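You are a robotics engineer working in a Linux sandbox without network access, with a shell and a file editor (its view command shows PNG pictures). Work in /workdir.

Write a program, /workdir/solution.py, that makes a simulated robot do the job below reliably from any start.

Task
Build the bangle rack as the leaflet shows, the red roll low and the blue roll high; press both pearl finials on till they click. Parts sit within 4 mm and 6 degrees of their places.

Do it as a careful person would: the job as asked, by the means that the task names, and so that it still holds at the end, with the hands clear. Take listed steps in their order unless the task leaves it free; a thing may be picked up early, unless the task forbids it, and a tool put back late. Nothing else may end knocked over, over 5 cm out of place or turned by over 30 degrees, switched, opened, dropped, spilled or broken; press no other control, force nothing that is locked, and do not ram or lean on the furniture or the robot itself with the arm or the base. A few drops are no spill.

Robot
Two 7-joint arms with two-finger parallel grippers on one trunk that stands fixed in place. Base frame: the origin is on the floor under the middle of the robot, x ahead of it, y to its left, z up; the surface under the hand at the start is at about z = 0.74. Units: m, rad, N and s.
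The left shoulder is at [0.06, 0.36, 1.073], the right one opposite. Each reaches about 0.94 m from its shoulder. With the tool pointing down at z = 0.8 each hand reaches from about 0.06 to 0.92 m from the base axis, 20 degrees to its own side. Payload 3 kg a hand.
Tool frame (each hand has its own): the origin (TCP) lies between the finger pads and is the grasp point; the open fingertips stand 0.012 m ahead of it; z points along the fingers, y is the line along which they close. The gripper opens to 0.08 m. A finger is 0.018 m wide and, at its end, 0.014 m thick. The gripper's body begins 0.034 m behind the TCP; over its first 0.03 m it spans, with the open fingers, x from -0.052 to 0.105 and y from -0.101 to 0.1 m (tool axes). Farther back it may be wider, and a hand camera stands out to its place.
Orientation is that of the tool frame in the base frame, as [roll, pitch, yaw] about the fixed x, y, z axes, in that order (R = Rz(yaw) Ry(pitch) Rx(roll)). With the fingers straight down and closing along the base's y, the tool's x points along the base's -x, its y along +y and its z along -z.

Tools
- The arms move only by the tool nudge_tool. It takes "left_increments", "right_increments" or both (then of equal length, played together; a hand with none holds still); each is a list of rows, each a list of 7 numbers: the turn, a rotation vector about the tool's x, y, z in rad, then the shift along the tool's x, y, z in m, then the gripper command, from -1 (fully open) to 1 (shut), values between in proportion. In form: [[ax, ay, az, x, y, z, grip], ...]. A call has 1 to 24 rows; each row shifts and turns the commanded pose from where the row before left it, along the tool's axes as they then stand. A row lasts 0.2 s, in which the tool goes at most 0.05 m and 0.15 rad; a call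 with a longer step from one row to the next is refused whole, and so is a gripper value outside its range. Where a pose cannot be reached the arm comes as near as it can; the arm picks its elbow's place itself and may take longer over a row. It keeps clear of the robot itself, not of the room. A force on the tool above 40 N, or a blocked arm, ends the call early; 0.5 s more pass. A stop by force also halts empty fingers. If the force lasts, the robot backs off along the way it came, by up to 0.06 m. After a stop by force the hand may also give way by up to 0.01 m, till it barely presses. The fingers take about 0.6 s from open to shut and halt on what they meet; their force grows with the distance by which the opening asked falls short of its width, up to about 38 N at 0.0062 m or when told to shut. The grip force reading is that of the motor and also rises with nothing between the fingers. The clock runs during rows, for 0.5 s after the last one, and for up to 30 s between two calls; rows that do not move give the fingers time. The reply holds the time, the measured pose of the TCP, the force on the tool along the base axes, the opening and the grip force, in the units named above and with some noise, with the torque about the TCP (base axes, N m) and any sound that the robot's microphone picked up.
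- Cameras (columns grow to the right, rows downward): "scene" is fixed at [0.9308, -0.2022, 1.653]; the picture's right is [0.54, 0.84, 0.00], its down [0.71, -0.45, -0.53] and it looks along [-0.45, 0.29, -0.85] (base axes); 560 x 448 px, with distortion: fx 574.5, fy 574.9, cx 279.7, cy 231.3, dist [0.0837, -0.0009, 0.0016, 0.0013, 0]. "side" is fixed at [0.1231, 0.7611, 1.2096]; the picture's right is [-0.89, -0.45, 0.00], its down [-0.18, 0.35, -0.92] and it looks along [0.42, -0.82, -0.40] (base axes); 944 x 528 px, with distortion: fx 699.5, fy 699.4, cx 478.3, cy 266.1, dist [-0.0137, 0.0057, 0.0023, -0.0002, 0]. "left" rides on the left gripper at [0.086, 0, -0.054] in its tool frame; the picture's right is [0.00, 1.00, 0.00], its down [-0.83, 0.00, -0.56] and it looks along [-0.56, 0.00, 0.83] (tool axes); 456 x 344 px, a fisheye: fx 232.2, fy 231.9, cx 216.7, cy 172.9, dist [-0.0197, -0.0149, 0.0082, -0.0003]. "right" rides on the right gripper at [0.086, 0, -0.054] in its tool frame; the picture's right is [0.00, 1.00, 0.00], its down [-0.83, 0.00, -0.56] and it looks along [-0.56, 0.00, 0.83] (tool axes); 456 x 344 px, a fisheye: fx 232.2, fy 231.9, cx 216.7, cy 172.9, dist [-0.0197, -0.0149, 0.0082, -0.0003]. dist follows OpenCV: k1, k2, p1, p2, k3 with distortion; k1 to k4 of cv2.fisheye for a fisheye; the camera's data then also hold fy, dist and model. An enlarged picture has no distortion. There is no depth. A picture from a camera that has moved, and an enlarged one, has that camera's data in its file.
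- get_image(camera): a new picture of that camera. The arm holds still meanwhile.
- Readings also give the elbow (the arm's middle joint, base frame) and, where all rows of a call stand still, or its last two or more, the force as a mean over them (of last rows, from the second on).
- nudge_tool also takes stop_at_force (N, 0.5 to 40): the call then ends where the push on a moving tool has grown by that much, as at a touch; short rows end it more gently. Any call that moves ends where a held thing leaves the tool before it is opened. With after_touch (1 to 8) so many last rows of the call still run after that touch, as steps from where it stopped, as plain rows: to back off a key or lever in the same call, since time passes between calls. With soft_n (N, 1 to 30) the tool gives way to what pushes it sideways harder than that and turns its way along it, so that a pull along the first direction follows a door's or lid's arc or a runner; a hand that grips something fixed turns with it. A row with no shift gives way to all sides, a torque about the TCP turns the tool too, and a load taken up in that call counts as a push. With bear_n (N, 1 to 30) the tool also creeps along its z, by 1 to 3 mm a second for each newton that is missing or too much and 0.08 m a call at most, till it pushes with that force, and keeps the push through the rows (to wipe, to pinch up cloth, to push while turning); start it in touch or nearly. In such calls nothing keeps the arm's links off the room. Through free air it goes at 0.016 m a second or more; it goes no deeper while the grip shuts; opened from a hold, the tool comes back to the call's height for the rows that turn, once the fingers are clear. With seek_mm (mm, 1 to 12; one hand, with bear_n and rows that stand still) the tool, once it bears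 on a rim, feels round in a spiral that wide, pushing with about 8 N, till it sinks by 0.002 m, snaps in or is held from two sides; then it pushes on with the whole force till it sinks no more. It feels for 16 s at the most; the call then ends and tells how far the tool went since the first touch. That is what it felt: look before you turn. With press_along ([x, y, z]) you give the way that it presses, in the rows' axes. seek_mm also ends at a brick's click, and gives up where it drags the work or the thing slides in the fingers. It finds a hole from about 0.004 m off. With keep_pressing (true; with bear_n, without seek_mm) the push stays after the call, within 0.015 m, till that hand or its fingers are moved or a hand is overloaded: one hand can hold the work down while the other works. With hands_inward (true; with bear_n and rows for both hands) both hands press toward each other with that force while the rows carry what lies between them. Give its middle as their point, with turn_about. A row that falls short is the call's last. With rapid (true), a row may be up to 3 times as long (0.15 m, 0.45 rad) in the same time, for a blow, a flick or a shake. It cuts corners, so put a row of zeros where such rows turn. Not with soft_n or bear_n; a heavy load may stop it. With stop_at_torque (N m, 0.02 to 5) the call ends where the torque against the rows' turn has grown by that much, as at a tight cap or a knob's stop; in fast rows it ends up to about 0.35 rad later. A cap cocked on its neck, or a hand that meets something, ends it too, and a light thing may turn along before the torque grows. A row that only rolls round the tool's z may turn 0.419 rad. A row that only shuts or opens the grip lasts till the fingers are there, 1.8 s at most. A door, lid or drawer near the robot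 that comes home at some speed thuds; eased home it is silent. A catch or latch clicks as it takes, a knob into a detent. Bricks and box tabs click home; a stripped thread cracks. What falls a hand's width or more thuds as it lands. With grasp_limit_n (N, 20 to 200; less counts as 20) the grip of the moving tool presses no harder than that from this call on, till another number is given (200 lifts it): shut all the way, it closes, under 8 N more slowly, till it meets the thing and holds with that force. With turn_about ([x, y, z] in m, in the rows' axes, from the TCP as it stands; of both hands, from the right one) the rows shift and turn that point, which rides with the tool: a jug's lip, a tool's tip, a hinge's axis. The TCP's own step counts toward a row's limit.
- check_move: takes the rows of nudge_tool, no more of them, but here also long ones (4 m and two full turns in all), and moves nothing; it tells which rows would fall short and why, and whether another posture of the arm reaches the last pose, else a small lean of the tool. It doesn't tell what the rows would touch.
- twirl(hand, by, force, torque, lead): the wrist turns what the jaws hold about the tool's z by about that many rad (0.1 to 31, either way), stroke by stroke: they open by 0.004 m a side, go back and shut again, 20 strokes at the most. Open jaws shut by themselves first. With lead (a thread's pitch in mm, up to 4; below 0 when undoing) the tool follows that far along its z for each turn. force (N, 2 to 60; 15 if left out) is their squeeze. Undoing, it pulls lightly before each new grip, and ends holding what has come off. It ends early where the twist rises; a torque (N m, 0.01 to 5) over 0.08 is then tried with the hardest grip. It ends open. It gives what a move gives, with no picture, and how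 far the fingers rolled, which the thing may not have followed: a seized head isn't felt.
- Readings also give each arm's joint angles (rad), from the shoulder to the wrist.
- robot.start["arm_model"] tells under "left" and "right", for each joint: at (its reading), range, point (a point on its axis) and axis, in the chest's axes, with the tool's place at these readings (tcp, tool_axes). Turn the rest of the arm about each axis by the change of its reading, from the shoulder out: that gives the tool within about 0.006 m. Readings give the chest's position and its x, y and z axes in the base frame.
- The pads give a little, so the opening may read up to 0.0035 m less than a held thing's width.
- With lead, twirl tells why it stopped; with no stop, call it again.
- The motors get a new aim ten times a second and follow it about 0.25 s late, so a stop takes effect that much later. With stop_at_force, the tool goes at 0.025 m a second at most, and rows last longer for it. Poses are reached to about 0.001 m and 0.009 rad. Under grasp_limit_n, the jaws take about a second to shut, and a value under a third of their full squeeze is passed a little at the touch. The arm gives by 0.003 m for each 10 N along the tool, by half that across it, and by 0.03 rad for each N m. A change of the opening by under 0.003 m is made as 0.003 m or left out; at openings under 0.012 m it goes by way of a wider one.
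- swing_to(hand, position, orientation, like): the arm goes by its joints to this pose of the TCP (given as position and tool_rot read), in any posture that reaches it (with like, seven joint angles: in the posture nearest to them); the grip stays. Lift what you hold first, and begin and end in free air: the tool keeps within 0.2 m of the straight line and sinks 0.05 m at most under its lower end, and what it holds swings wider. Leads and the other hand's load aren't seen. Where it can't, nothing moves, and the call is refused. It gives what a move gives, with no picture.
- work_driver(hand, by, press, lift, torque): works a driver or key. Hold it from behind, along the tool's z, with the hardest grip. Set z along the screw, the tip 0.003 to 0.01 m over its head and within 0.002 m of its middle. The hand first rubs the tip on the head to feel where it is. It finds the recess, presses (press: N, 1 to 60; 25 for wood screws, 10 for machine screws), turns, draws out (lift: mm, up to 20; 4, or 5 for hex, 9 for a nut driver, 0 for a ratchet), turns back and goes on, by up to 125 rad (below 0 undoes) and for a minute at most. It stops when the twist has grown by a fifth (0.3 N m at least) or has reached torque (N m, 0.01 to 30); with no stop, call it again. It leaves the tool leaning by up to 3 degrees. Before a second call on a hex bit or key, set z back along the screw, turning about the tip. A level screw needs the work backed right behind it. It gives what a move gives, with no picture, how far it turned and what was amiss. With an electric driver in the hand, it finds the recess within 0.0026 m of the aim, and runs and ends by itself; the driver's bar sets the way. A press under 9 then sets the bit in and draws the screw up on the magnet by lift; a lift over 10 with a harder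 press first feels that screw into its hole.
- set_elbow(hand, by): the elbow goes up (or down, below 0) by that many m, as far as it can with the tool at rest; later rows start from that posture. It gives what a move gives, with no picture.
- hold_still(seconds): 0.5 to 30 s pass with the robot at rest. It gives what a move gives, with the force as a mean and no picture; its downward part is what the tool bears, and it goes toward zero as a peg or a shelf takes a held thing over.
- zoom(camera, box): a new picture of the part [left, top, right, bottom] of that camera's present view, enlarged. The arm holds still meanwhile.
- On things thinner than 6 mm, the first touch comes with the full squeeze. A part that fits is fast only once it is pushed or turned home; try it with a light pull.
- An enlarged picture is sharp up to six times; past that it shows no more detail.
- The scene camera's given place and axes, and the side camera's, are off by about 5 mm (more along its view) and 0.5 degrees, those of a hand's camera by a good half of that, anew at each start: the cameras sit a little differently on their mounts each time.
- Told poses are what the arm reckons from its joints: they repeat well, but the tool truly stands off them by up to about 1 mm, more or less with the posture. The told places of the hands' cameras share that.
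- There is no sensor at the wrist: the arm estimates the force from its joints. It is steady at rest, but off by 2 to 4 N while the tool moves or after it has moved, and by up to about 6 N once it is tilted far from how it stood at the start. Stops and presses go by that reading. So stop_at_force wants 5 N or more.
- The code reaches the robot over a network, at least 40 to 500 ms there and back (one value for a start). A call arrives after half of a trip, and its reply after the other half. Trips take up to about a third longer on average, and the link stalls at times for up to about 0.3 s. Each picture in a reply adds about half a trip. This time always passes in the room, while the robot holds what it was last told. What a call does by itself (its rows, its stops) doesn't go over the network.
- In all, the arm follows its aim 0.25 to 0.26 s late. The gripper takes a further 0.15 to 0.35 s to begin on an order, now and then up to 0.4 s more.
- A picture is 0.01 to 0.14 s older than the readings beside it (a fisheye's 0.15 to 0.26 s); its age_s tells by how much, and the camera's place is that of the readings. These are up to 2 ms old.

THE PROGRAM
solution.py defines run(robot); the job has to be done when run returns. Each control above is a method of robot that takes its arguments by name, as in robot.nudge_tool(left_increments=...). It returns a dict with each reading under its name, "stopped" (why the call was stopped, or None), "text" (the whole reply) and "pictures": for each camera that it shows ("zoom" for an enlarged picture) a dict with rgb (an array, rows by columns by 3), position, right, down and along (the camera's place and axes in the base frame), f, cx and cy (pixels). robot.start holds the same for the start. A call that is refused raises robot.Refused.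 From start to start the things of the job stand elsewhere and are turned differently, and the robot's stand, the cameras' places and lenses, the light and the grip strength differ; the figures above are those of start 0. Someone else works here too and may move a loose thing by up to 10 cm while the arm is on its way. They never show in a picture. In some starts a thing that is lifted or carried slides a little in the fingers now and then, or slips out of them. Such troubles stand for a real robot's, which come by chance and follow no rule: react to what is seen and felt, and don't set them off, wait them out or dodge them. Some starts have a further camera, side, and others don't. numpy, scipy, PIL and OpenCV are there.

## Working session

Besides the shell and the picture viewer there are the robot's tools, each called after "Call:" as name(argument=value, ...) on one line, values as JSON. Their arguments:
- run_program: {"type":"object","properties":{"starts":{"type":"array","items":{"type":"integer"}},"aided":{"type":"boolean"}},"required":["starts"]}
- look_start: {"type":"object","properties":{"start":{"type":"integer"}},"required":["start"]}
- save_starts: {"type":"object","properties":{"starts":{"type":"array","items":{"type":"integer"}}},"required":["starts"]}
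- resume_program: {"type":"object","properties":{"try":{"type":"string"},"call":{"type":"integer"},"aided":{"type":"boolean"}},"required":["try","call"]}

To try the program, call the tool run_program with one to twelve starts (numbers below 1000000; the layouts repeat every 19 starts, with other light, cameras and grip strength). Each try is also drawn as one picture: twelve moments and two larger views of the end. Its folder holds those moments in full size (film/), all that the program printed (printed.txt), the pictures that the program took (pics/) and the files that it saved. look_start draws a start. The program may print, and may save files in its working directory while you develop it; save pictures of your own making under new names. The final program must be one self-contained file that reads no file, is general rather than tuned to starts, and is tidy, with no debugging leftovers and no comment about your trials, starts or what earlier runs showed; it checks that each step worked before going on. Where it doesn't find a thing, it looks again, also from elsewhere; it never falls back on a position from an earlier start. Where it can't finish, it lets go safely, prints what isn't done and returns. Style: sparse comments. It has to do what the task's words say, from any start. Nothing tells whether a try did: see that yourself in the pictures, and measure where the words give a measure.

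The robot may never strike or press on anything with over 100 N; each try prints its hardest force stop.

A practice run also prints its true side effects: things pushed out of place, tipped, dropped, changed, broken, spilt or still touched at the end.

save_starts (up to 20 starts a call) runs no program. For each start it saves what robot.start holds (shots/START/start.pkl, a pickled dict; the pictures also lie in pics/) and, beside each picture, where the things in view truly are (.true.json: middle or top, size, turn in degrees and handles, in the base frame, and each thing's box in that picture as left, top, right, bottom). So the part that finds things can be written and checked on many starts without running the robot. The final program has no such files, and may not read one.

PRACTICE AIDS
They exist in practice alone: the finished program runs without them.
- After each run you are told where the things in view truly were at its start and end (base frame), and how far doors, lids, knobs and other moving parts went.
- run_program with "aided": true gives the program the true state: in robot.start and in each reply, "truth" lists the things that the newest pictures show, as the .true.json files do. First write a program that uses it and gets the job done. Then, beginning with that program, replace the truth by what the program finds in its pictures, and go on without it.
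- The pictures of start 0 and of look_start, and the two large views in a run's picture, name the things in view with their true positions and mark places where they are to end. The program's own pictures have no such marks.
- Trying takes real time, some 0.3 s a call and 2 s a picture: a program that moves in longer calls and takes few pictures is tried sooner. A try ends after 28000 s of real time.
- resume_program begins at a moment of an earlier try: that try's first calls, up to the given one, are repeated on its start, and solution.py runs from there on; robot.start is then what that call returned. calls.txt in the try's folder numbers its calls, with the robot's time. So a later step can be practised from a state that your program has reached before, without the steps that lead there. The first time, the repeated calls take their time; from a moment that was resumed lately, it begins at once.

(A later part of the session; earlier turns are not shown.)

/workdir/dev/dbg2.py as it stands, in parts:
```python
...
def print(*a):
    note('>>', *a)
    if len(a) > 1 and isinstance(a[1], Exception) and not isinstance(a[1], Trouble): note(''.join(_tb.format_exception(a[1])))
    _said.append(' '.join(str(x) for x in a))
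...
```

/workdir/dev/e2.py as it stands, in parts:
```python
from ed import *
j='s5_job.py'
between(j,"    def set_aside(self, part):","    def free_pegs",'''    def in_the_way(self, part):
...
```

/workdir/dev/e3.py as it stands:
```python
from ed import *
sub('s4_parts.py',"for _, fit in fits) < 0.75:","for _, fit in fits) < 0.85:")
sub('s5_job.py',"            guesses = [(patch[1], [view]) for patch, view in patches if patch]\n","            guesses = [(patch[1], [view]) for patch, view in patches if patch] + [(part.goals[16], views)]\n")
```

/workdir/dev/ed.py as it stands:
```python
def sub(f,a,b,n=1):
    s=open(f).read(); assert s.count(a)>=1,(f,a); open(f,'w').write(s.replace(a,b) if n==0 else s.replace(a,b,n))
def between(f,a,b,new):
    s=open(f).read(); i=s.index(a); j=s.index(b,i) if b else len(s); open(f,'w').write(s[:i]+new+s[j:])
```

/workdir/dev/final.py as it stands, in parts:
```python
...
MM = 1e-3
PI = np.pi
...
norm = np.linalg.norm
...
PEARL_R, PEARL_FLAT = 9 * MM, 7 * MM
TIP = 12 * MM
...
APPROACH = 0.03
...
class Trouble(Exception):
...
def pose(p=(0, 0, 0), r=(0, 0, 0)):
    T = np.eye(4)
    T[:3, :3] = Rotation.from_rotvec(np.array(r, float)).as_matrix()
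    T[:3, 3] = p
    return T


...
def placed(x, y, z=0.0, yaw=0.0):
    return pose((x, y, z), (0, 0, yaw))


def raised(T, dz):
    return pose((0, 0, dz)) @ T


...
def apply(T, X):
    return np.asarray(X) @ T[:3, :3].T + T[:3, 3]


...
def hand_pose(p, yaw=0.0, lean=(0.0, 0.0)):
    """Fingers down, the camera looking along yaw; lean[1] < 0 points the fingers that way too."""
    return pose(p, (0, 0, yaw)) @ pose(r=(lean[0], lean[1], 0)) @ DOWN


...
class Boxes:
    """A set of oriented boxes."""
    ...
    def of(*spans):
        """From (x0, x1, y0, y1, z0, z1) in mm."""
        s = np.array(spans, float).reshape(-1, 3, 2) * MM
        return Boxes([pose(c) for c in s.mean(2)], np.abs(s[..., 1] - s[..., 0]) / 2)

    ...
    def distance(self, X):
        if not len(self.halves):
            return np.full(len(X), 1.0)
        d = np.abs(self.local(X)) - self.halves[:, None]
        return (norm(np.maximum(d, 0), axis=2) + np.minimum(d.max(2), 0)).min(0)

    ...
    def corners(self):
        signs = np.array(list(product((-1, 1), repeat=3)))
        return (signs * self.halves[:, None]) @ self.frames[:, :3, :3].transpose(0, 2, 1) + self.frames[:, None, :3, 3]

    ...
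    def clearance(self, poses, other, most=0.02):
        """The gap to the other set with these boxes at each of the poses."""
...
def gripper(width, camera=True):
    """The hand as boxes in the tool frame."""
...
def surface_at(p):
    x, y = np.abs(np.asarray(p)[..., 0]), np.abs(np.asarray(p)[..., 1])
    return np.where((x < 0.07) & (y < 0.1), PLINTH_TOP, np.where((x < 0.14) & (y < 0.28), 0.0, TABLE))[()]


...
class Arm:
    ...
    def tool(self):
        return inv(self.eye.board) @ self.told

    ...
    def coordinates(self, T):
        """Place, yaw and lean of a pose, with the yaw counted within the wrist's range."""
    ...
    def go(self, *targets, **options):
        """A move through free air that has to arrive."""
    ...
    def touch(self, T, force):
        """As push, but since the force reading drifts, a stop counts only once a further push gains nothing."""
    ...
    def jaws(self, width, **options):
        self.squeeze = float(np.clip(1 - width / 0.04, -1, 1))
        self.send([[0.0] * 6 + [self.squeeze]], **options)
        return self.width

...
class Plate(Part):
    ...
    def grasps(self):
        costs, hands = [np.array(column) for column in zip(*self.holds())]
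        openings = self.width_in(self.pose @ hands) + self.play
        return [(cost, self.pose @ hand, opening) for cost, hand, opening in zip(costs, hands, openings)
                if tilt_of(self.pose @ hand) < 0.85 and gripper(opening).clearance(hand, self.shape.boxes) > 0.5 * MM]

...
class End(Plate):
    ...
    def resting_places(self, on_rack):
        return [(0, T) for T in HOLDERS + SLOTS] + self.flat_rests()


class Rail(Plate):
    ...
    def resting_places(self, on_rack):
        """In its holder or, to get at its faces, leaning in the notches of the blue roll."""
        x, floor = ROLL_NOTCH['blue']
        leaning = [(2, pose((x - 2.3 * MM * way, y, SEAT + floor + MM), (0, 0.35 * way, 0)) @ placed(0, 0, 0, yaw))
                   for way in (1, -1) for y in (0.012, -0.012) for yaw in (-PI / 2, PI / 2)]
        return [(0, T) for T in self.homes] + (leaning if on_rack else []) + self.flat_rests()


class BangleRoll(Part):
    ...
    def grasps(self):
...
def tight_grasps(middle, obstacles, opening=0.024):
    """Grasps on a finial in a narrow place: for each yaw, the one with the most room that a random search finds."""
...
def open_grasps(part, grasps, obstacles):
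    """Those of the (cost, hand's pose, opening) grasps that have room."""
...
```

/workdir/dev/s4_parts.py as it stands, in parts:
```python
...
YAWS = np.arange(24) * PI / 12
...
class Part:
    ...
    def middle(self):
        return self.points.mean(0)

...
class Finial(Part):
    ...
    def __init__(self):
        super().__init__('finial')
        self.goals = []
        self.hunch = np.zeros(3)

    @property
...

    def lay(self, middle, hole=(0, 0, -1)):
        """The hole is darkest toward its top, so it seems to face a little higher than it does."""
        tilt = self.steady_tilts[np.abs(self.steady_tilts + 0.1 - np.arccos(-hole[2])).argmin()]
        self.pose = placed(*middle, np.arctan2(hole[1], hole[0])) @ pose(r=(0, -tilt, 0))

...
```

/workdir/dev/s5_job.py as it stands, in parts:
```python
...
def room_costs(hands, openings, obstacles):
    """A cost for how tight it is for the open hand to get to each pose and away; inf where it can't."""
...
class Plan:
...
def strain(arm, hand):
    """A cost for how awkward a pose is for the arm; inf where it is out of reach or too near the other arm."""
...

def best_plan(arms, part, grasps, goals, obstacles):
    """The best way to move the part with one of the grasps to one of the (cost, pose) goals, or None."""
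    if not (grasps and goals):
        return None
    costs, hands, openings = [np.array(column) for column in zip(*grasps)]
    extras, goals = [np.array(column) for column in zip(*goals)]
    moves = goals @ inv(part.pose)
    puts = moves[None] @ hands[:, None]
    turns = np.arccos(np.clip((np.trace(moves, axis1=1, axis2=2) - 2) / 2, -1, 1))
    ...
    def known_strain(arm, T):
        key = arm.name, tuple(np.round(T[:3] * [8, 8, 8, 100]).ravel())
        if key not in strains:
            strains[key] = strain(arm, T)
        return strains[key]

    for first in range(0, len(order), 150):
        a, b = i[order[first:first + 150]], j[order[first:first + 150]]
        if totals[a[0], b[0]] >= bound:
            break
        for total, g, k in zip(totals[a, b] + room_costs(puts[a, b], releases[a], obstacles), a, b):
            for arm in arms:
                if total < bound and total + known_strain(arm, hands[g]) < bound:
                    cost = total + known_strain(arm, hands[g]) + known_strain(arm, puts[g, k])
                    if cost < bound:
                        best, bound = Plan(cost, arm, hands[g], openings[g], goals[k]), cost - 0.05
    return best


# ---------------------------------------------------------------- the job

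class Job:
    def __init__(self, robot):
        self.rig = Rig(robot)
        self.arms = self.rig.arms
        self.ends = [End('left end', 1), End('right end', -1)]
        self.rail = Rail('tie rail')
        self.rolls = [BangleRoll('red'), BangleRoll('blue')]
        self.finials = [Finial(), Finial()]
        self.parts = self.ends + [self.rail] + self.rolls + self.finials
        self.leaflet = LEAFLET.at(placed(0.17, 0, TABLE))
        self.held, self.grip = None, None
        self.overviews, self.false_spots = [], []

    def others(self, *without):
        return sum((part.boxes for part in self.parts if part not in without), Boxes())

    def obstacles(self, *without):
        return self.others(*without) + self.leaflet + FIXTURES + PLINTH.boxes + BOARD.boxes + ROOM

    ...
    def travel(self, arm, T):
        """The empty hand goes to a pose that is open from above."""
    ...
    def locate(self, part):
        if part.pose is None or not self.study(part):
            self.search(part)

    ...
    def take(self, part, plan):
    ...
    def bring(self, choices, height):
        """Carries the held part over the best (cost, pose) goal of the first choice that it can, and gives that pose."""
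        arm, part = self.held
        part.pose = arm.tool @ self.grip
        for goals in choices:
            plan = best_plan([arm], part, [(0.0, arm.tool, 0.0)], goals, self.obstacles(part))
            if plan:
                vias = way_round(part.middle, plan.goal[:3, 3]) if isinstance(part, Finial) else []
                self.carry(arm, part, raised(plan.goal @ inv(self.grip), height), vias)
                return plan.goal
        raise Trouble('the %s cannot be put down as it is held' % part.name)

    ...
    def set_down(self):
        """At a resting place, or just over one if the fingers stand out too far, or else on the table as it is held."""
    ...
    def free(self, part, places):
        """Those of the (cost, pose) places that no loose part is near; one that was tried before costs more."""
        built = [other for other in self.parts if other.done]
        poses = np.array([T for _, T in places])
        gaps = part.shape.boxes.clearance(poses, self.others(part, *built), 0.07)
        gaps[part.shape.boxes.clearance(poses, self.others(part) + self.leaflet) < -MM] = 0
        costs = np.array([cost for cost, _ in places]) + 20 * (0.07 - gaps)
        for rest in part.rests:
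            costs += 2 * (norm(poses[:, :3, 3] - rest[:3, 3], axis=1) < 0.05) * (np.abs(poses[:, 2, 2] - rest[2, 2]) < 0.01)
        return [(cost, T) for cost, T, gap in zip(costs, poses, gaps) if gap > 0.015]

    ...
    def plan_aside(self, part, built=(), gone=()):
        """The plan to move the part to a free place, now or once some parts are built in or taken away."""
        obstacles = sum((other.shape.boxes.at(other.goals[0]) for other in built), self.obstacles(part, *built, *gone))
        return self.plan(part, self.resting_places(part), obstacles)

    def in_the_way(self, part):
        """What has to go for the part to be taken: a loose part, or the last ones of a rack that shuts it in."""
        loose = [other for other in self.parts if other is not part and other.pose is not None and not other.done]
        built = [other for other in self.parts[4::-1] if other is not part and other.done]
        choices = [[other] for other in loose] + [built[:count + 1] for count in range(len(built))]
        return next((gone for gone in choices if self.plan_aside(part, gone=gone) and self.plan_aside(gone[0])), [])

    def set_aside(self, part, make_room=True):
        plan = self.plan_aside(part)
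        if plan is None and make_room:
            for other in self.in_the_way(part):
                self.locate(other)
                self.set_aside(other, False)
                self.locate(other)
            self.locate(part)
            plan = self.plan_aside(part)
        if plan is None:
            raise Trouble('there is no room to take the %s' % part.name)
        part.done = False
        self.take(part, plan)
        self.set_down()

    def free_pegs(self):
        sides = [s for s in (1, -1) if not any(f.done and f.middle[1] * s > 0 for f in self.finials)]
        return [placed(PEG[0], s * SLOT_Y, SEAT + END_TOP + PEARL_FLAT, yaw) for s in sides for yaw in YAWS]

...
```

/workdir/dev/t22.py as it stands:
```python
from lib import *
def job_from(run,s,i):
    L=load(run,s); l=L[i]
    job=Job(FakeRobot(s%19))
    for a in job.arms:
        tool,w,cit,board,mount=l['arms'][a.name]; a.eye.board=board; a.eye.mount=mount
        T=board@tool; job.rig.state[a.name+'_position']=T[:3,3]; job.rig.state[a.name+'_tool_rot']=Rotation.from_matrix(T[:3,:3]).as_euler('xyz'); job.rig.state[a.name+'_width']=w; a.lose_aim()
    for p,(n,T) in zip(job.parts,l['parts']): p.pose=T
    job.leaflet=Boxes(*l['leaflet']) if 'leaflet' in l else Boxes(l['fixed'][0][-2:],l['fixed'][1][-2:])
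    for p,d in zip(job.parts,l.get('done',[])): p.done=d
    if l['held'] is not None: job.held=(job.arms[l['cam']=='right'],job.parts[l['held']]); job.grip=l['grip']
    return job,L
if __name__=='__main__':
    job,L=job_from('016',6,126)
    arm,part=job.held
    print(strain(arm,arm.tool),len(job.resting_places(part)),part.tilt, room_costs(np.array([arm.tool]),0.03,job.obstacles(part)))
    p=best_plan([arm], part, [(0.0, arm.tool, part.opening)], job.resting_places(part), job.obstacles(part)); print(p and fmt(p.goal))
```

```bash
cd /workdir/dev; cp final.py ../solution.py; cat s2b_find.py; cat ed.py lib.py
```

```text
# ---------------------------------------------------------------- finding things

def surface_at(p):
    x, y = np.abs(np.asarray(p)[..., 0]), np.abs(np.asarray(p)[..., 1])
    return np.where((x < 0.07) & (y < 0.1), PLINTH_TOP, np.where((x < 0.14) & (y < 0.28), 0.0, TABLE))[()]


def landing(eye, through, height):
    """Where a ray first passes that high over the plinth, an end's holder, the board or the table."""
    for z in (PLINTH_TOP, HOLDER_TOP, 0.0, TABLE):
        p = eye + (through - eye) * (z + height - eye[2]) / (through[2] - eye[2])
        if surface_at(p) >= z or z == HOLDER_TOP and abs(p[0] - 0.04) < 0.03 and abs(abs(p[1]) - 0.15) < 0.015:
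            return p


def pale_spots(view, blockers):
    """Places that may be finials, as (strength, point), the likeliest first."""
    xs, ys = np.arange(-0.31, 0.36, 0.002), np.arange(-0.62, 0.62, 0.002)
    plan, there = view.plan(xs, ys, 2 * MM)
    light = np.log(plan[..., 2] + 0.3 * plan[..., 1] + 15)
    soft = cv2.GaussianBlur(light, (0, 0), 1.0)
    round_about = [np.roll(soft, (round(7 * np.cos(a)), round(7 * np.sin(a))), (0, 1)) for a in np.arange(12) * PI / 6]
    round_about = np.sort(round_about, 0)
    strength = (cv2.GaussianBlur(light, (0, 0), 1.8) - (round_about[8] + round_about[10]) / 2) * there
    i, j = np.nonzero((strength == cv2.dilate(strength, np.ones((11, 11)))) & (strength > 0.03))
    points = np.reshape([landing(view.place, np.array([x, y, 2 * MM]), 8 * MM) for x, y in zip(xs[i], ys[j])], (-1, 3))
    free = view.clear(points, blockers) & (view.scale(points) > 330) & (blockers.distance(points) > 5 * MM)
    return sorted(zip(strength[i, j][free], points[free]), key=lambda spot: -spot[0])


def likely_spots(views, blockers):
    """The pale spots of all views, ranked by how well the views that see them agree."""
    spots = [pale_spots(view, blockers) for view in views]
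    ranked = []
    for _, p in [spot for found in spots for spot in found[:8]]:
        strengths = [max([s for s, q in found if norm(q - p) < 0.016], default=0) for view, found in zip(views, spots)
                     if view.clear(p[None], blockers)[0] and view.scale(p) > 330]
        ranked.append((sum(strengths) / (len(strengths) + 0.7), p))
    best = []
    for strength, p in sorted(ranked, key=lambda r: -r[0]):
        if strength > 0.055 and all(norm(p - q) > 0.02 for q in best):
            best.append(p)
    return best


def find_ball(view, near, reach, blockers):
    """The middle of a finial within reach of a point, or None."""
    ray = unit(near - view.place)
    u = unit(np.cross(ray, [0.61, 0.79, 0.03]))
    v = np.cross(ray, u)
    step = 0.4 * MM
    grid = np.arange(-reach - 11 * MM, reach + 11 * MM, step)
    q = view.project(near + grid[:, None, None] * u + grid[None, :, None] * v)
    patch = cv2.GaussianBlur(np.log(view.sample(q) + 15), (0, 0), 1.0)
    slope = (np.gradient(patch, axis=0) + 1j * np.gradient(patch, axis=1)) * view.inside(q)[..., None]
    size = np.sqrt((np.abs(slope) ** 2).mean(2)) + 0.008
    k = np.arange(-27, 28) * step
    at = k[:, None] + 1j * k[None]
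    ring = np.exp(-0.5 * ((np.abs(at) - PEARL_R) / (0.4 * MM)) ** 2)
    score = fftconvolve((slope ** 2).mean(2) / size ** 2, ring * np.exp(-2j * np.angle(at)), 'valid').real / ring.sum()
    sharp = score - cv2.GaussianBlur(score, (0, 0), 4.0)
    peaks = np.argwhere(sharp == cv2.dilate(sharp, np.ones((5, 5))))
    best = (1.0, None)
    for i, j in sorted(peaks, key=lambda peak: -sharp[tuple(peak)])[:4]:
        guess = frame([u, v, ray], near + grid[i + 27] * u + grid[j + 27] * v)
        fit = fit_part([view], PEARL, guess, [0.002, 0.002, 0.008, 1e-6, 1e-6, 1e-6], 0.8 * MM, blockers)
        in_range = abs(norm(fit.pose[:3, 3] - view.place) / norm(near - view.place) - 1) < 0.1
        if fit.share > 0.6 and fit.count > 15 and in_range and fit.share + score[i, j] > best[0]:
            best = fit.share + score[i, j], fit.pose[:3, 3]
    return best[1]


def meeting(sightings):
    """The point nearest to the rays of (view, middle) sightings, and how far they pass from it."""
    A, b = np.zeros((3, 3)), np.zeros(3)
    for view, middle in sightings:
        ray = unit(middle - view.place)
        weight = (np.eye(3) - 0.995 * np.outer(ray, ray)) / norm(middle - view.place) ** 2
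        A, b = A + weight, b + weight @ middle
    p = np.linalg.solve(A, b)
    return p, max(norm(np.cross(p - middle, unit(middle - view.place))) for view, middle in sightings)


def find_hole(sightings, blockers):
    """The way a finial's hole faces and how plainly it shows, as a dark spot or as a cut in the outline."""
    n = np.arange(4000) + 0.5
    z, a = 1 - n / 2000, n * PI * (3 - np.sqrt(5))
    ways = np.stack([np.sqrt(1 - z * z) * np.cos(a), np.sqrt(1 - z * z) * np.sin(a), z], 1)
    a, t = (np.arange(12) * PI / 6)[:, None], np.linspace(-4, 4, 9)[:, None]
    score = np.zeros(len(ways))
    for view, middle in sightings:
        eye, light = unit(view.place - middle), np.log(view.soft + 10)
        facing = (ways @ eye)[:, None, None]
        across = unit(np.cross(ways, eye))[:, None]
        out, ring = np.cross(eye, across), np.cos(a) * across + np.sin(a) * np.cross(ways[:, None], across)

        def at(offset):
            return view.sample(view.project(middle + offset * MM), light)

        inner, mid, outer = [at(ways[:, None] * depth + ring * r).mean(2) for depth, r in ((6.3, 1), (6.3, 2.2), (7, 4.8))]
        dark = np.sort(outer, 1)[:, :6].mean(1) - (inner.mean(1) + 2 * mid.mean(1)) / 3
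        flat = 7 * np.sqrt(1 - facing ** 2) + np.abs(facing) * np.sqrt(5.4 ** 2 - t ** 2)
        cut, whole = [norm(at(across * t + out * (r + 0.4)) - at(across * t + out * (r - 0.4)), axis=2).mean(1)
                      for r in (flat, np.sqrt(81 - t ** 2))]
        face_on, side_on = [view.inside(view.project(X)) & ~blockers.hide(X, view.place, -2 * MM)
                            for X in (middle + ways * PEARL_FLAT, middle + out[:, 0] * PEARL_R)]
        score += face_on * np.clip(facing.ravel() * 5 - 1, 0, 1) * np.clip(dark / 0.25, -0.3, 2)
        score += side_on * np.clip(4 - 10 * np.abs(facing.ravel()), 0, 1) * np.clip(
            (cut - whole) / (np.median(whole) + 0.05), -1, 1)
    return ways[score.argmax()], score.max()


def find_leaflet(views, blockers):
    """The pose of the leaflet's lower edge, where pale paper begins on the wooden table."""
    xs, ys = np.arange(0.1, 0.4, 0.002), np.arange(-0.5, 0.5, 0.01)
    X = np.stack(np.broadcast_arrays(xs[:, None], ys[None], TABLE), -1)
    total, count = 0, 0
    for view in views:
        tint = np.clip(tints(view.plan(xs, ys, TABLE)[0])[..., 0], -0.1, 0.7)
        seen = view.clear(X.reshape(-1, 3), blockers).reshape(tint.shape)
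        step = cv2.blur(np.roll(tint, 3, 0) - np.roll(tint, -3, 0), (1, 3))
        seen &= np.roll(seen, 4, 0) & np.roll(seen, -4, 0)
        total, count = total + np.clip(step, -0.1, 0.25) * seen, count + seen
    step = total / (count + 0.3)
    best = (-1.0, None)
    for yaw in np.radians(np.arange(-30, 30.1, 1.0)):
        shift = np.round(-np.tan(yaw) * ys / 0.002).astype(int)
        sheared = np.take_along_axis(step, np.clip(np.arange(len(xs))[:, None] + shift, 0, len(xs) - 1), 0)
        score = uniform_filter1d(sheared, int(round(42 * np.cos(yaw))), 1, mode='constant')
        i, j = np.unravel_index(score.argmax(), score.shape)
        if score[i, j] > best[0]:
            best = score[i, j], placed(xs[i] - np.tan(yaw) * ys[j], ys[j], TABLE, yaw)
    return best


def coloured(rgb, colour):
    r, g, b = np.moveaxis(rgb + 4, -1, 0)
    if colour == 'red':
        return (r > 2.8 * g) & (r > 2.5 * b) & (r > 35)
    if colour == 'blue':
        return (b > 1.9 * r) & (b > 1.25 * g) & (b > 30)
    if colour == 'pink':
        return (r > 1.2 * g) & (r < 2.9 * g) & (b > 1.07 * g) & (r > b) & (r > 50)
    return (b < 0.82 * g) & (np.log(r / g) < 0.03 + 0.7 * np.log(g / b)) & (g > 40)


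def flattened(view, colour):
    """The view with the roll's ribs and shading painted over."""
    flat = copy.copy(view)
    mask = cv2.morphologyEx(coloured(view.soft, colour).astype(np.uint8), cv2.MORPH_CLOSE, np.ones((3, 3)))
    paint = (220, 0, 0) if colour == 'red' else (0, 30, 220)
    flat.soft = cv2.GaussianBlur(np.where(mask[..., None] > 0, np.float32(paint), view.rgb), (0, 0), 0.8)
    return flat


class Evidence:
    """A view laid out on the board's plane.

    image is 1 where it shows the colour, -1 where not and 0 where that tells nothing; lines holds the edges' directions.
    """
    step = 0.002
    xs, ys = np.arange(-0.6, 0.6, step), np.arange(-0.9, 0.9, step)

    def __init__(self, view, colour, blockers, alike):
        self.eye = view.place
        plan, there = view.plan(self.xs, self.ys, 0.0)
        shows, hidden = coloured(plan, colour), self.shadow(blockers + view.hands) | ~there
        idle = np.where(shows, self.shadow(alike) | ~there, hidden)
        if colour == 'wood':
            idle |= shows & ~self.shadow(BOARD.boxes, -2)
        self.image = cv2.GaussianBlur(np.where(idle, 0, 2 * shows - 1).astype(np.float32), (0, 0), 1.2)
        light = cv2.GaussianBlur(np.log(plan + 15), (0, 0), 0.6)
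        slope = np.gradient(light, axis=1) + 1j * np.gradient(light, axis=0)
        lines = -(slope ** 2).mean(2) / ((np.abs(slope) ** 2).mean(2) + 0.025 ** 2) * ~hidden
        self.lines = cv2.GaussianBlur(np.dstack([lines.real, lines.imag]).astype(np.float32), (0, 0), 1.0)

    def cells(self, X):
        x, y, z = self.eye.tolist()
        stretch = z / self.step / np.maximum(z - X[..., 2], 0.01)
        return np.stack([(X[..., 1] - y) * stretch + float(y - self.ys[0]) / self.step,
                         (X[..., 0] - x) * stretch + float(x - self.xs[0]) / self.step], -1).astype(np.float32)

    def shadow(self, boxes, grow=1):
        mask = np.zeros((len(self.xs), len(self.ys)), np.uint8)
        for corners in boxes.corners():
            if corners[:, 2].min() < self.eye[2] - 0.01:
                cv2.fillConvexPoly(mask, cv2.convexHull(np.round(self.cells(corners)).astype(np.int32)), 1)
        return (cv2.dilate if grow > 0 else cv2.erode)(mask, np.ones((3, 3)), iterations=abs(grow)) > 0

    def at(self, X):
        return cv2.remap(self.image, self.cells(X), None, cv2.INTER_LINEAR)

    def along(self, X, tangents):
        """How well edges run along the tangents there."""
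        cells = self.cells(X)
        u, v = np.moveaxis(self.cells(X + MM * tangents) - cells, -1, 0)
        lines = cv2.remap(self.lines, cells, None, cv2.INTER_LINEAR)
        return (lines[..., 0] * (u * u - v * v) + lines[..., 1] * 2 * u * v) / (u * u + v * v + 0.05)

    def random_points(self, count, random):
        """Points on rays that show the colour, mostly low ones."""
        i, j = np.nonzero(self.image > 0.5)
        if len(i) < 30:
            return np.zeros((0, 3))
        k = random.integers(len(i), size=count)
        on_plane = np.stack([self.xs[i[k]], self.ys[j[k]], 0 * k], 1)
        return on_plane + (self.eye - on_plane) * (TABLE + 0.17 * random.random((count, 1)) ** 2) / self.eye[2]


def hunt(shape, twins, edges, evidence):
    """The poses in which the shape best covers the patches of its colour and their edges, however it lies."""
    random = np.random.default_rng(0)
    middle = shape.skin[0].mean(0)
    points, normals = np.float32([shape.skin[0] - middle, shape.skin[1]])
    rim, tangents, sides = np.float32(shape.rim(150)) - np.float32([middle, np.zeros(3), np.zeros(3)])[:, None]

    def scores(R, p, count, weight):
        turn, p = np.float32(R.transpose(0, 2, 1)), np.float32(p[:, None])
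        X, N = points[:count] @ turn + p, normals[:count] @ turn
        over = X[..., 2] - surface_at(X)
        total = -len(evidence) * (np.clip(-over / 0.005 - 0.3, 0, 2).mean(1) + np.clip(over.min(1) - 0.02, 0, 0.04))
        for seen in evidence:
            to_eye = seen.eye - p[:, 0]
            nearness = 0.09 / (to_eye ** 2).sum(1)
            facing = np.float32(unit(to_eye)[..., None])
            total += nearness * (seen.at(X) * np.maximum(N @ facing, 0)[..., 0]).mean(1)
            if weight:
                shown = (sides @ turn @ facing)[..., 0] > -0.2
                total += np.sqrt(nearness) * weight * (seen.along(rim @ turn + p, tangents @ turn) * shown).mean(1)
        return total

    def climb(R, p, spreads, *detail):
        for spread in spreads:
            steps = random.normal(size=(len(p), 24, 6)) * spread * (random.random((len(p), 24, 6)) < 0.5)
            steps[:, 0] = 0
            turns = Rotation.from_rotvec(0.3 * steps[..., 3:].reshape(-1, 3)).as_matrix()
            R, p = R[:, None] @ turns.reshape(-1, 24, 3, 3), p[:, None] + 0.015 * steps[..., :3]
            score = scores(R.reshape(-1, 3, 3), p.reshape(-1, 3), *detail).reshape(-1, 24)
            i = np.argsort(-score.max(1))[:max(10, int(0.9 * len(p)))]
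            R, p, score = R[i, score.argmax(1)[i]], p[i, score.argmax(1)[i]], score.max(1)[i]
        return R, p, score

    seeds = np.concatenate([seen.random_points(30000 // len(evidence), random) for seen in evidence])
    seeds = seeds[(np.abs(seeds[:, :2]) < (0.38, 0.62)).all(1)]
    if not len(seeds):
        return []
    seeds = seeds[np.argsort(-sum(seen.at(seeds[None])[0] for seen in evidence))[:15000]]
    angles = random.uniform(-PI, PI, (len(seeds), 3))
    angles[0::3, 0], angles[0::3, 1], angles[1::3, 0] = np.sign(angles[0::3, 0]) * PI / 2, 0, 0
    R = Rotation.from_euler('xyz', angles).as_matrix()
    p = seeds - 0.8 * np.einsum('nij,nj->ni', R, points[random.integers(len(points), size=len(seeds))])
    best = np.argsort(-scores(R, p, 100, 0))[:700]
    R, p, _ = climb(R[best], p[best], 0.87 ** np.arange(5), 100, 0)
    R, p, _ = climb(R, p, 0.55 * 0.93 ** np.arange(16), 150, edges)
    R, p = (R[:12, None] @ np.array(twins)[:, :3, :3]).reshape(-1, 3, 3), np.repeat(p[:12], len(twins), 0)
    R, p, score = climb(R, p, 0.55 * 0.91 ** np.arange(28), 300, edges)
    return [frame(axes.T, place - axes @ middle) for axes, place, s in zip(R, p, score) if s > max(0.03, 0.7 * score[0])]
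def sub(f,a,b,n=1):
    s=open(f).read(); assert s.count(a)>=1,(f,a); open(f,'w').write(s.replace(a,b) if n==0 else s.replace(a,b,n))
def between(f,a,b,new):
    s=open(f).read(); i=s.index(a); j=s.index(b,i) if b else len(s); open(f,'w').write(s[:i]+new+s[j:])
import pickle,json,time,glob,sys
for _f in ['/workdir/dev/'+n+'.py' for n in 's1_geom s2_see s2b_find s3_arm s4_parts s5_job'.split()]: exec(compile(open(_f).read(),_f,'exec'))
np.set_printoptions(suppress=True,linewidth=200)
def fmt(T): return '%s %s' % (np.round(T[:3, 3] * 1e3, 1), np.round(turn_of(T) * 1e3))
def log_of(run): return pickle.load(open(glob.glob(f'/workdir/runs/{run}*/log.pkl')[0],'rb'))
def view_of(l,eye=None):
    if eye is None:
        eye=Eye(l['cam'],None); eye.board=l['board']; eye.mount=l['mount']
    v=View(eye,l['picture'],Boxes(*l['hands']),l.get('told'))
    return v
def sheet(ims,cols,name='/workdir/dev/v.png',size=None):
    ims=[np.clip(i,0,255).astype(np.uint8) for i in ims]
    if size: ims=[cv2.resize(i,(int(i.shape[1]*size/i.shape[0]),size),interpolation=cv2.INTER_AREA) for i in ims]
    h=max(i.shape[0] for i in ims); w=max(i.shape[1] for i in ims)
    ims=[np.pad(i,((0,h-i.shape[0]),(0,w-i.shape[1]),(0,0))) for i in ims]
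    while len(ims)%cols: ims.append(ims[0]*0)
    cv2.imwrite(name,np.vstack([np.hstack(ims[i:i+cols]) for i in range(0,len(ims),cols)])[:,:,::-1])
def draw(v,items,up=1):
    im=cv2.resize(v.rgb.astype(np.uint8),None,fx=up,fy=up,interpolation=cv2.INTER_CUBIC)
    for sh,T in items:
        eye=apply(inv(T),v.place); P=sh.outline(eye)[0]; P=P[sh.visible(eye)]
        for q in v.project(apply(T,P)):
            if abs(q).max()<3000: cv2.circle(im,tuple(np.round(((q+0.5)*up-0.5)*16).astype(int)),16,(0,255,0),-1,cv2.LINE_AA,4)
    return im
class FakeRobot:
    def __init__(s,n): s.start=pickle.load(open(f'/workdir/shots/{n}/start.pkl','rb'))
def truth_of(n): return json.load(open(glob.glob(f'/workdir/shots/{n}/**/*scene.true.json',recursive=True)[0]))
def load(run,s): return pickle.load(open(f'/workdir/runs/{run}_start{s}/log.pkl','rb'))
```

```bash
cd /workdir/dev; cat s2_see.py
```

```text
# ---------------------------------------------------------------- pictures

class Eye:
    """A camera: the error of its mount, and the board's pose in the base frame as it reckons it."""

    def __init__(self, name, picture):
        self.name = name
        self.first = picture
        self.mount = np.eye(4)
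        self.board = np.eye(4)


def told_pose(picture):
    return frame([picture[k] for k in ('right', 'down', 'along')], picture['position'])


def lens(picture, c):
    """Pixels of points given in the camera's axes."""
    k = picture.get('dist')
    if k is not None and picture.get('model') == 'fisheye':
        r = np.hypot(c[..., 0], c[..., 1]) + 1e-12
        t = np.minimum(np.arctan2(r, c[..., 2]), 1.5)
        g = t * (1 + t ** 2 * (k[0] + t ** 2 * (k[1] + t ** 2 * (k[2] + t ** 2 * k[3])))) / r
        x, y = c[..., 0] * g, c[..., 1] * g
    else:
        z = np.maximum(c[..., 2], 1e-4)
        x, y = c[..., 0] / z, c[..., 1] / z
        if k is not None:
            r2 = np.minimum(x * x + y * y, 2.0)
            g = 1 + r2 * (k[0] + r2 * (k[1] + r2 * k[4]))
            x, y = (x * g + 2 * k[2] * x * y + k[3] * (r2 + 2 * x * x),
                    y * g + k[2] * (r2 + 2 * y * y) + 2 * k[3] * x * y)
    return np.stack([picture['f'] * x + picture['cx'], picture.get('fy', picture['f']) * y + picture['cy']], -1)


class View:
    def __init__(self, eye, picture, hands=None, told=None):
        self.eye, self.picture = eye, picture
        self.hands = hands or Boxes()
        self.told = told_pose(picture) if told is None else told
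        self.rgb = np.asarray(picture['rgb'])[..., :3].astype(np.float32)
        self.soft = cv2.GaussianBlur(self.rgb, (0, 0), 0.8)
        self.size = np.array(self.rgb.shape[1::-1])

    @property
    def camera(self):
        return inv(self.eye.board) @ self.told @ self.eye.mount

    @property
    def place(self):
        return self.camera[:3, 3]

    def project(self, X):
        return lens(self.picture, apply(inv(self.camera), X))

    def inside(self, q, margin=3):
        return (q >= margin).all(-1) & (q <= self.size - 1 - margin).all(-1)

    def clear(self, X, blockers):
        return self.inside(self.project(X)) & ~blockers.hide(X, self.place) & ~self.hands.hide(X, self.place, -2 * MM)

    def scale(self, X):
        """Pixels per metre at X."""
        c = apply(inv(self.camera), X)
        return self.picture['f'] / (norm(c, axis=-1) if self.picture.get('model') == 'fisheye' else c[..., 2])

    def sample(self, q, image=None):
        q = q.astype(np.float32)
        return cv2.remap(self.soft if image is None else image, q[..., 0], q[..., 1], cv2.INTER_LINEAR,
                         borderMode=cv2.BORDER_REPLICATE)

    def plan(self, xs, ys, z):
        """The picture laid out on a level plane (rows along x), and where it holds something."""
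        X = np.stack(np.broadcast_arrays(xs[:, None], ys[None], z), -1)
        q = self.project(X)
        return self.sample(q, self.rgb), self.inside(q, 1)


def edge_search(view, q, normal, reach):
    """Offsets from q along the normals to the strongest edge nearby, and which of them are clear."""
    s = np.arange(-np.ceil(reach) - 1, np.ceil(reach) + 1.01, 0.5)
    tangent = normal[:, ::-1] * [1, -1]
    line = q[:, None] + s[None, :, None] * normal[:, None]
    profile = sum(view.sample(line + k * tangent[:, None]) for k in (-2, -1, 0, 1, 2)) / 5
    slope = (profile[:, 2:] - profile[:, :-2]) / (profile.mean(1, keepdims=True) + 25)
    grey = slope.mean(2, keepdims=True)
    g = norm(grey + 2 * (slope - grey), axis=2)
    s = s[1:-1]
    peak = (g[:, 1:-1] >= g[:, :-2]) & (g[:, 1:-1] >= g[:, 2:])
    worth = np.where(peak, np.sqrt(g[:, 1:-1]) * np.exp(-0.5 * (s[1:-1] / reach) ** 2), 0)
    k = worth.argmax(1) + 1
    i = np.arange(len(q))
    a, b, c = g[i, k - 1], g[i, k], g[i, k + 1]
    clear = peak[i, k - 1] & (b > 0.03)
    return s[k] + np.where(clear, 0.25 * (a - c) / np.minimum(a - 2 * b + c, -1e-6), 0), clear


class Fit:
    """Moves x till the shapes' edges lie on the pictures' edges.

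    terms: (view, shape, between, blockers); between(x) is the shape's pose in the camera's axes.
    """

    def __init__(self, terms, sigma, reaches, start=None):
        sigma = np.array(sigma, float)
        x = np.zeros(len(sigma)) if start is None else np.array(start, float)
        for reach in reaches:
            found = [self.measure(term, x, reach) for term in terms]
            self.count = sum(f[0] for f in found)
            found = [f[1:] for f in found if len(f) > 1]
            if not found:
                self.x, self.share, self.spread = x, 0.0, sigma
                return
            soft = np.concatenate([np.maximum(reach * 0.3, 0.5 / f[5]) for f in found])
            for _ in range(3):
                r = self.misses(found, x)
                J = np.stack([(self.misses(found, x + d) - r) / 1e-5 for d in np.eye(len(x)) * 1e-5], 1)
                w = 0.1 / (soft ** 2 + r ** 2)
                H = J.T @ (J * w[:, None]) + np.diag(sigma ** -2)
                x = x - np.linalg.solve(H, J.T @ (w * r) + x / sigma ** 2)
        self.x = x
        self.spread = np.sqrt(np.diag(inv(H)))
        self.rest = self.misses(found, x)
        spare = 0.4 * MM * (len({id(f[0]) for f in found}) > 1)
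        near = np.concatenate([np.maximum(f[1].roughness + spare, 0.9 / f[5]) for f in found])
        self.share = np.sum(np.abs(self.rest) < near) / max(self.count, 1)

    @staticmethod
    def measure(term, x, reach):
        view, shape, between, blockers = term
        T = between(x)
        eye = inv(T)[:3, 3]
        P, tangents = shape.outline(eye)
        c = apply(T, P)
        q = lens(view.picture, c)
        along = lens(view.picture, apply(T, P + tangents * MM)) - q
        camera = view.camera
        scale = view.picture['f'] / np.maximum(c[:, 2], 0.01)
        seen = shape.visible(eye) & view.inside(q, 5) & (c[:, 2] > 0.02) & (norm(along, axis=1) > 0.15 * MM * scale)
        i = np.flatnonzero(seen)
        world = apply(camera, c[i])
        i = i[~(blockers.hide(world, camera[:3, 3]) | view.hands.hide(world, camera[:3, 3], -1.5 * MM))]
        if len(i) < 3:
            return (len(i),)
        normal = unit(along[i])[:, ::-1] * [1, -1]
        offset, clear = edge_search(view, q[i], normal, max(1.5, reach * np.median(scale[i])))
        hit = q[i] + offset[:, None] * normal
        return len(i), view, shape, between, i[clear], (hit[clear], normal[clear]), scale[i][clear]

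    @staticmethod
    def misses(found, x):
        out = []
        for view, shape, between, i, (hit, normal), scale in found:
            T = between(x)
            P = shape.outline(inv(T)[:3, 3])[0][i]
            out.append(np.sum((lens(view.picture, apply(T, P)) - hit) * normal, 1) / scale)
        return np.concatenate(out)


def reaches_from(first):
    steps = [first]
    while steps[-1] > 0.7 * MM:
        steps.append(steps[-1] * 0.65)
    return [first] + steps + steps[-1:]


def fit_group(views, things, about, sigma, reach, blockers, start=None):
    """One small motion about a frame that brings (shape, pose) things onto the pictures."""
    terms = [(v, shape, lambda x, C=inv(v.camera) @ about, B=inv(about) @ T: C @ pose6(x) @ B, blockers)
             for v in views for shape, T in things]
    fit = Fit(terms, sigma, reaches_from(reach), start)
    fit.motion = about @ pose6(fit.x) @ inv(about)
    return fit


def fit_part(views, shape, guess, sigma, reach, blockers, pivot=(0, 0, 0), start=None):
    """The pose of one part near a guess; sigma is in the part's axes, turns are about the pivot."""
    fit = fit_group(views, [(shape, guess)], guess @ pose(pivot), sigma, reach, blockers, start)
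    fit.pose = fit.motion @ guess
    return fit


def tints(rgb):
    log = np.log(rgb + 8)
    return np.stack([log[..., 0] - log[..., 2], log[..., 0] - log[..., 1]], -1).astype(np.float32)


def match_board(view, xs, ys, yaws):
    """Best (score, pose) of the board by its colours, among middles on the grid xs, ys."""
    step = xs[1] - xs[0]
    n = int(0.2 / step)
    pad = np.arange(-n, n + 1) * step
    wide = [np.concatenate([v[0] + pad[:n], v, v[-1] + pad[n + 1:]]) for v in (xs, ys)]
    plan, there = view.plan(wide[0], wide[1], 0.6 * PLINTH_TOP)
    image = np.clip(tints(plan), -0.5, 1.3)
    image[~there] = np.median(image[there], 0) if there.any() else 0
    best = (-1.0, np.eye(4))
    for yaw in yaws:
        u = pad[:, None] * np.cos(yaw) + pad[None] * np.sin(yaw)
        v = -pad[:, None] * np.sin(yaw) + pad[None] * np.cos(yaw)
        model = np.zeros(u.shape + (2,), np.float32)
        model[np.abs(u) > 0.14] = 0.5, 0.18
        model[(np.abs(u) < 0.07) & (np.abs(v) < 0.1)] = 0.8, 0.5
        model[(np.abs(u + 0.11) < 0.004) & (np.abs(v) < 0.095)] = 0.2, 0.6
        mask = ((np.abs(u) < 0.155) & (np.abs(v) < 0.128)).astype(np.float32)
        score = np.nan_to_num(cv2.matchTemplate(image, model, cv2.TM_CCOEFF_NORMED, mask=mask), posinf=0, neginf=0)
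        i, j = np.unravel_index(score.argmax(), score.shape)
        if score[i, j] > best[0]:
            best = (score[i, j], placed(xs[i], ys[j], 0, yaw))
    return best
```

```bash
cd /workdir/dev; cat > e1.py <<'EOF'
from ed import *
f='s5_job.py'
sub(f,'''def best_plan(arms, part, grasps, goals, obstacles):''','''def best_plan(arms, part, grasps, goals, obstacles, held=False):''')
sub(f,'''                if total < bound and total + known_strain(arm, hands[g]) < bound:
                    cost = total + known_strain(arm, hands[g]) + known_strain(arm, puts[g, k])
                    if cost < bound:
                        best, bound = Plan(cost, arm, hands[g], openings[g], goals[k]), cost - 0.05
''','''                cost = total
                for hand in [puts[g, k]] if held else [hands[g], puts[g, k]]:
                    cost += known_strain(arm, hand) if cost < bound else 0
                if cost < bound:
                    best, bound = Plan(cost, arm, hands[g], openings[g], goals[k]), cost - 0.05
''')
sub(f,'''[(0.0, arm.tool, 0.0)], goals, self.obstacles(part))''','''[(0.0, arm.tool, 0.0)], goals, self.obstacles(part), True)''')
sub(f,'''        self.overviews, self.false_spots = [], []
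''','''        self.overviews, self.false_spots = [], []
        self.keep_clear = Boxes()
''')
sub(f,'''self.others(part, *built), 0.07)''','''self.others(part, *built) + self.keep_clear, 0.07)''')
sub(f,'''        built = [other for other in self.parts[4::-1] if other is not part and other.done]
''','''        last = 1 if any(finial.done for finial in self.finials) else None
        built = [other for other in self.parts[4:last:-1] if other is not part and other.done]
''')
between(f,'    def set_aside(self, part, make_room=True):','    def free_pegs','''    def make_room(self, part):
        self.keep_clear = Boxes.of((-70, 70, -70, 70, -300, 300)).at(pose(part.middle))
        for other in self.in_the_way(part):
            self.locate(other)
            self.set_aside(other, False)
            self.locate(other)
        self.keep_clear = Boxes()
        self.locate(part)

    def sweep(self, part):
        """Pushes a finial out of a narrow place with the shut fingertips; tells whether there is a way to."""
        plan = best_sweep(self.arms, part, self.obstacles(part)) if len(part.sweeps) < 5 else None
        if plan is None:
            return False
        arm, back = plan.arm, pose((0, 0, -APPROACH))
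        part.sweeps.append(plan.hand)
        self.travel(arm, raised(plan.hand @ back, 0.015))
        arm.jaws(0)
        arm.go(plan.hand @ back)
        if not arm.touch(plan.hand, 7) or norm(arm.tool[:3, 3] - plan.hand[:3, 3]) < 2.5 * MM:
            arm.touch(plan.goal, 7)
            part.pose = pose((*(arm.tool - plan.hand)[:2, 3], 0)) @ part.pose
        arm.go(arm.goal @ back)
        return True

    def set_aside(self, part, make_room=True):
        plan = self.plan_aside(part)
        if isinstance(part, Finial) and (plan is None or part.eludes()) and self.sweep(part):
            return
        if plan is None and make_room:
            self.make_room(part)
            plan = self.plan_aside(part)
        if plan is None:
            raise Trouble('there is no room to take the %s' % part.name)
        part.done = False
        self.take(part, plan)
        self.set_down()

''')
sub(f,'''# ---------------------------------------------------------------- the job
''','''def pushing_poses(middle, way):
    """(cost, pose) for the shut fingertips just behind a finial, to push it that way."""
    floor, body = middle[2] - 8 * MM, Boxes.of((-9, 9, -14, 14, 0, 12))
    ahead, aside = placed(0, 0, 0, way)[:3, :2].T
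    for quarter, skew, lean in product(range(4), (0, 0.26, -0.26), (0, 0.25, -0.25, 0.5, -0.5)):
        hand = hand_pose(middle, way + quarter * PI / 2 + skew, (0, lean))
        tip = body.at(hand).corners()[0]
        hand = pose(ahead * (((middle - tip) @ ahead).min() - PEARL_R - 2 * MM) + [0, 0, floor + 2.5 * MM - tip[:, 2].min()]) @ hand
        centre = aside * (aside @ (middle - apply(hand, (0, 0, TIP))))
        for shift in (0, 6 * MM, -6 * MM):
            yield 3 * abs(skew) + abs(lean) + 150 * abs(shift) + 0.5 * (quarter % 2), pose(centre + shift * aside) @ hand


def best_sweep(arms, part, obstacles):
    """The best way to push a finial along its floor to where the open hand fits round it, or None."""
    options, shut = [], gripper(0)
    for way, length in product(YAWS, (0.03, 0.05, 0.08, 0.11)):
        steps = np.linspace(0, length, 20)[:, None] * placed(0, 0, 0, way)[:3, 0]
        track = part.middle + steps
        if obstacles.distance(track[2:] + [0, 0, 2 * MM]).min() < 7.5 * MM or np.ptp(surface_at(track)) > 0:
            continue
        room = np.mean(gripper(0.034).clearance([hand_pose(track[-1] + [0, 0, 7 * MM], yaw) for yaw in YAWS], obstacles, 2 * MM) > MM)
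        if room == 0:
            continue
        costs, hands = [np.array(column) for column in zip(*pushing_poses(part.middle, way))]
        for step in [*steps[::3], steps[-1]]:
            fits = shut.clearance(pose(step) @ hands, obstacles, 2 * MM) > 0.3 * MM
            costs, hands = costs[fits], hands[fits]
        for at in (hands, pose(steps[-1]) @ hands):
            costs = costs + room_costs(at, np.zeros(len(at)), obstacles)
        for tried in part.sweeps:
            costs = costs + 2 * (np.abs(hands - tried)[:, :3].max(1) < [0.3, 0.3, 0.3, 0.015]).all(1)
        options += [(cost + 10 * length - 3 * room, hand, pose(steps[-1]) @ hand) for cost, hand in zip(costs, hands) if cost < np.inf]
    plans = [Plan(cost + strain(arm, hand), arm, hand, 0, goal)
             for cost, hand, goal in sorted(options, key=lambda option: option[0])[:30] for arm in arms]
    return min([plan for plan in plans if plan.cost < np.inf], key=lambda plan: plan.cost, default=None)


# ---------------------------------------------------------------- the job
''')
f='s4_parts.py'
sub(f,'''        self.goals = []
        self.hunch = np.zeros(3)
''','''        self.goals, self.sweeps = [], []
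        self.hunch = np.zeros(3)
''')
sub(f,'''    def lay(self, middle, hole''','''    def eludes(self):
        return sum(norm(hand[:3, 3] - self.middle) < 0.015 for hand in self.failed_grasps) > 1

    def lay(self, middle, hole''')
EOF
python3 e1.py; cat > t50.py <<'EOF'
from t22 import *
import sys
for run,s,i in [('024',9,91)]:
    job,L=job_from(run,s,i)
    print([(p.name,p.done,None if p.pose is None else np.round(p.middle*1e3)) for p in job.parts])
    part=job.finials[0]
    for p in [None,(68,-111,7),(-9,-153,7),(68,111,9),(40,-117,8),(0,-117,8),(80,-90,8),(80,0,8),(-80,0,8),(-80,-100,8),(0,0,30),(40,-90,30),(55,-50,30),(-60,0,30),(80,-150,8),(40,-178,8)]:
        if p: part.pose=pose(np.array(p)*MM,(0,2.1,0))
        t=time.time(); pl=job.plan_aside(part); t1=time.time()
        sw=best_sweep(job.arms,part,job.obstacles(part)); t2=time.time()
        print(np.round(part.middle*1e3), pl and round(pl.cost,2), '%.1fs'%(t1-t), '|', sw and (round(sw.cost,2),sw.arm.name,np.round(sw.arm.coordinates(sw.hand)*[1e3,1e3,1e3,1,1,1],2),np.round((sw.goal-sw.hand)[:2,3]*1e3)), '%.1fs'%(t2-t1))
EOF
python3 t50.py
```

```text
[('left end', np.True_, array([ 9., 76., 73.])), ('right end', np.True_, array([  9., -75.,  74.])), ('tie rail', np.True_, array([ -1.,  -0., 104.])), ('red roll', np.True_, array([-43.,   1.,  88.])), ('blue roll', np.True_, array([ 42.,  -1., 128.])), ('finial', False, array([  -9., -153.,    6.])), ('finial', False, array([-131., -131.,    8.]))]
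[  -9. -153.    6.] None 1.5s | (np.float64(-0.56), 'right', array([ -19.55, -135.61,   14.72,    1.83,    0.  ,   -0.25]), array([ 21., -77.])) 0.9s
[  68. -111.    7.] None 1.8s | None 0.3s
[  -9. -153.    7.] None 1.6s | (np.float64(-0.75), 'right', array([ -19.9 , -135.5 ,   15.35,    1.83,    0.  ,   -0.25]), array([ 21., -77.])) 1.0s
[ 68. 111.   9.] None 1.8s | None 0.3s
[  40. -117.    8.] None 1.8s | None 0.2s
[   0. -117.    8.] None 1.9s | None 0.5s
[ 80. -90.   8.] None 1.8s | None 0.3s
[80.  0.  8.] None 2.0s | None 0.1s
[-80.   0.   8.] None 1.7s | None 0.1s
[ -80. -100.    8.] None 1.7s | (np.float64(1.92), 'right', array([-97.82, -78.89,  17.35,   0.26,   0.  ,  -0.5 ]), array([  28., -106.])) 0.7s
[ 0.  0. 30.] None 2.1s | None 0.2s
[ 40. -90.  30.] None 1.9s | None 0.0s
[ 55. -50.  30.] None 1.9s | None 0.1s
[-60.   0.  30.] None 1.8s | None 0.1s
[  80. -150.    8.] None 1.6s | (np.float64(0.9), 'right', array([  91.75, -125.  ,   17.35,   -0.  ,    0.  ,    0.5 ]), array([ -0., -50.])) 0.8s
[  40. -178.    8.] None 1.6s | (np.float64(0.14), 'right', array([  15.  , -183.75,   17.35,    1.57,    0.  ,   -0.5 ]), array([80.,  0.])) 1.4s
```

```bash
cd /workdir/dev; cat > t51.py <<'EOF'
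from t22 import *
job,L=job_from('024',9,91)
part=job.finials[0]
for p in [(40,-178,8),(0,-117,8),(-80,0,8),(80,0,8)]:
    part.pose=pose(np.array(p)*MM,(0,2.1,0))
    ob=job.obstacles(part)
    g=open_grasps(part,part.grasps(),ob); g2=open_grasps(part,tight_grasps(part.middle,ob),ob)
    print(p,len(g),len(g2),len(job.resting_places(part)),[ (np.round(job.arms[1].coordinates(h)[3:],2),strain(job.arms[1],h),strain(job.arms[0],h)) for c,h,o in sorted(g+g2,key=lambda x:x[0])[:4]])
print(np.round(job.leaflet.corners()*1e3))
EOF
python3 t51.py
```

```text
(40, -178, 8) 24 4 376 [(array([ 1.56, -0.  , -0.  ]), 0.0, inf), (array([1.71, 0.  , 0.02]), 0.0, inf), (array([1.57, 0.  , 0.  ]), 0.0, inf), (array([1.57, 0.  , 0.  ]), 0.0, inf)]
(0, -117, 8) 0 0 376 []
(-80, 0, 8) 0 0 376 []
(80, 0, 8) 0 0 376 []
[[[ 164. -148.  -14.]
  [ 361. -169.  263.]
  [ 210.  289.  -14.]
  [ 407.  269.  263.]
  [ 192. -151.  -34.]
  [ 388. -172.  243.]
  [ 238.  287.  -34.]
  [ 434.  266.  243.]]

 [[ 171. -144.  -12.]
  [ 171. -144.   -8.]
  [ 216.  284.  -12.]
  [ 216.  284.   -8.]
  [ 370. -165.  -12.]
  [ 370. -165.   -8.]
  [ 415.  263.  -12.]
  [ 415.  263.   -8.]]]
```

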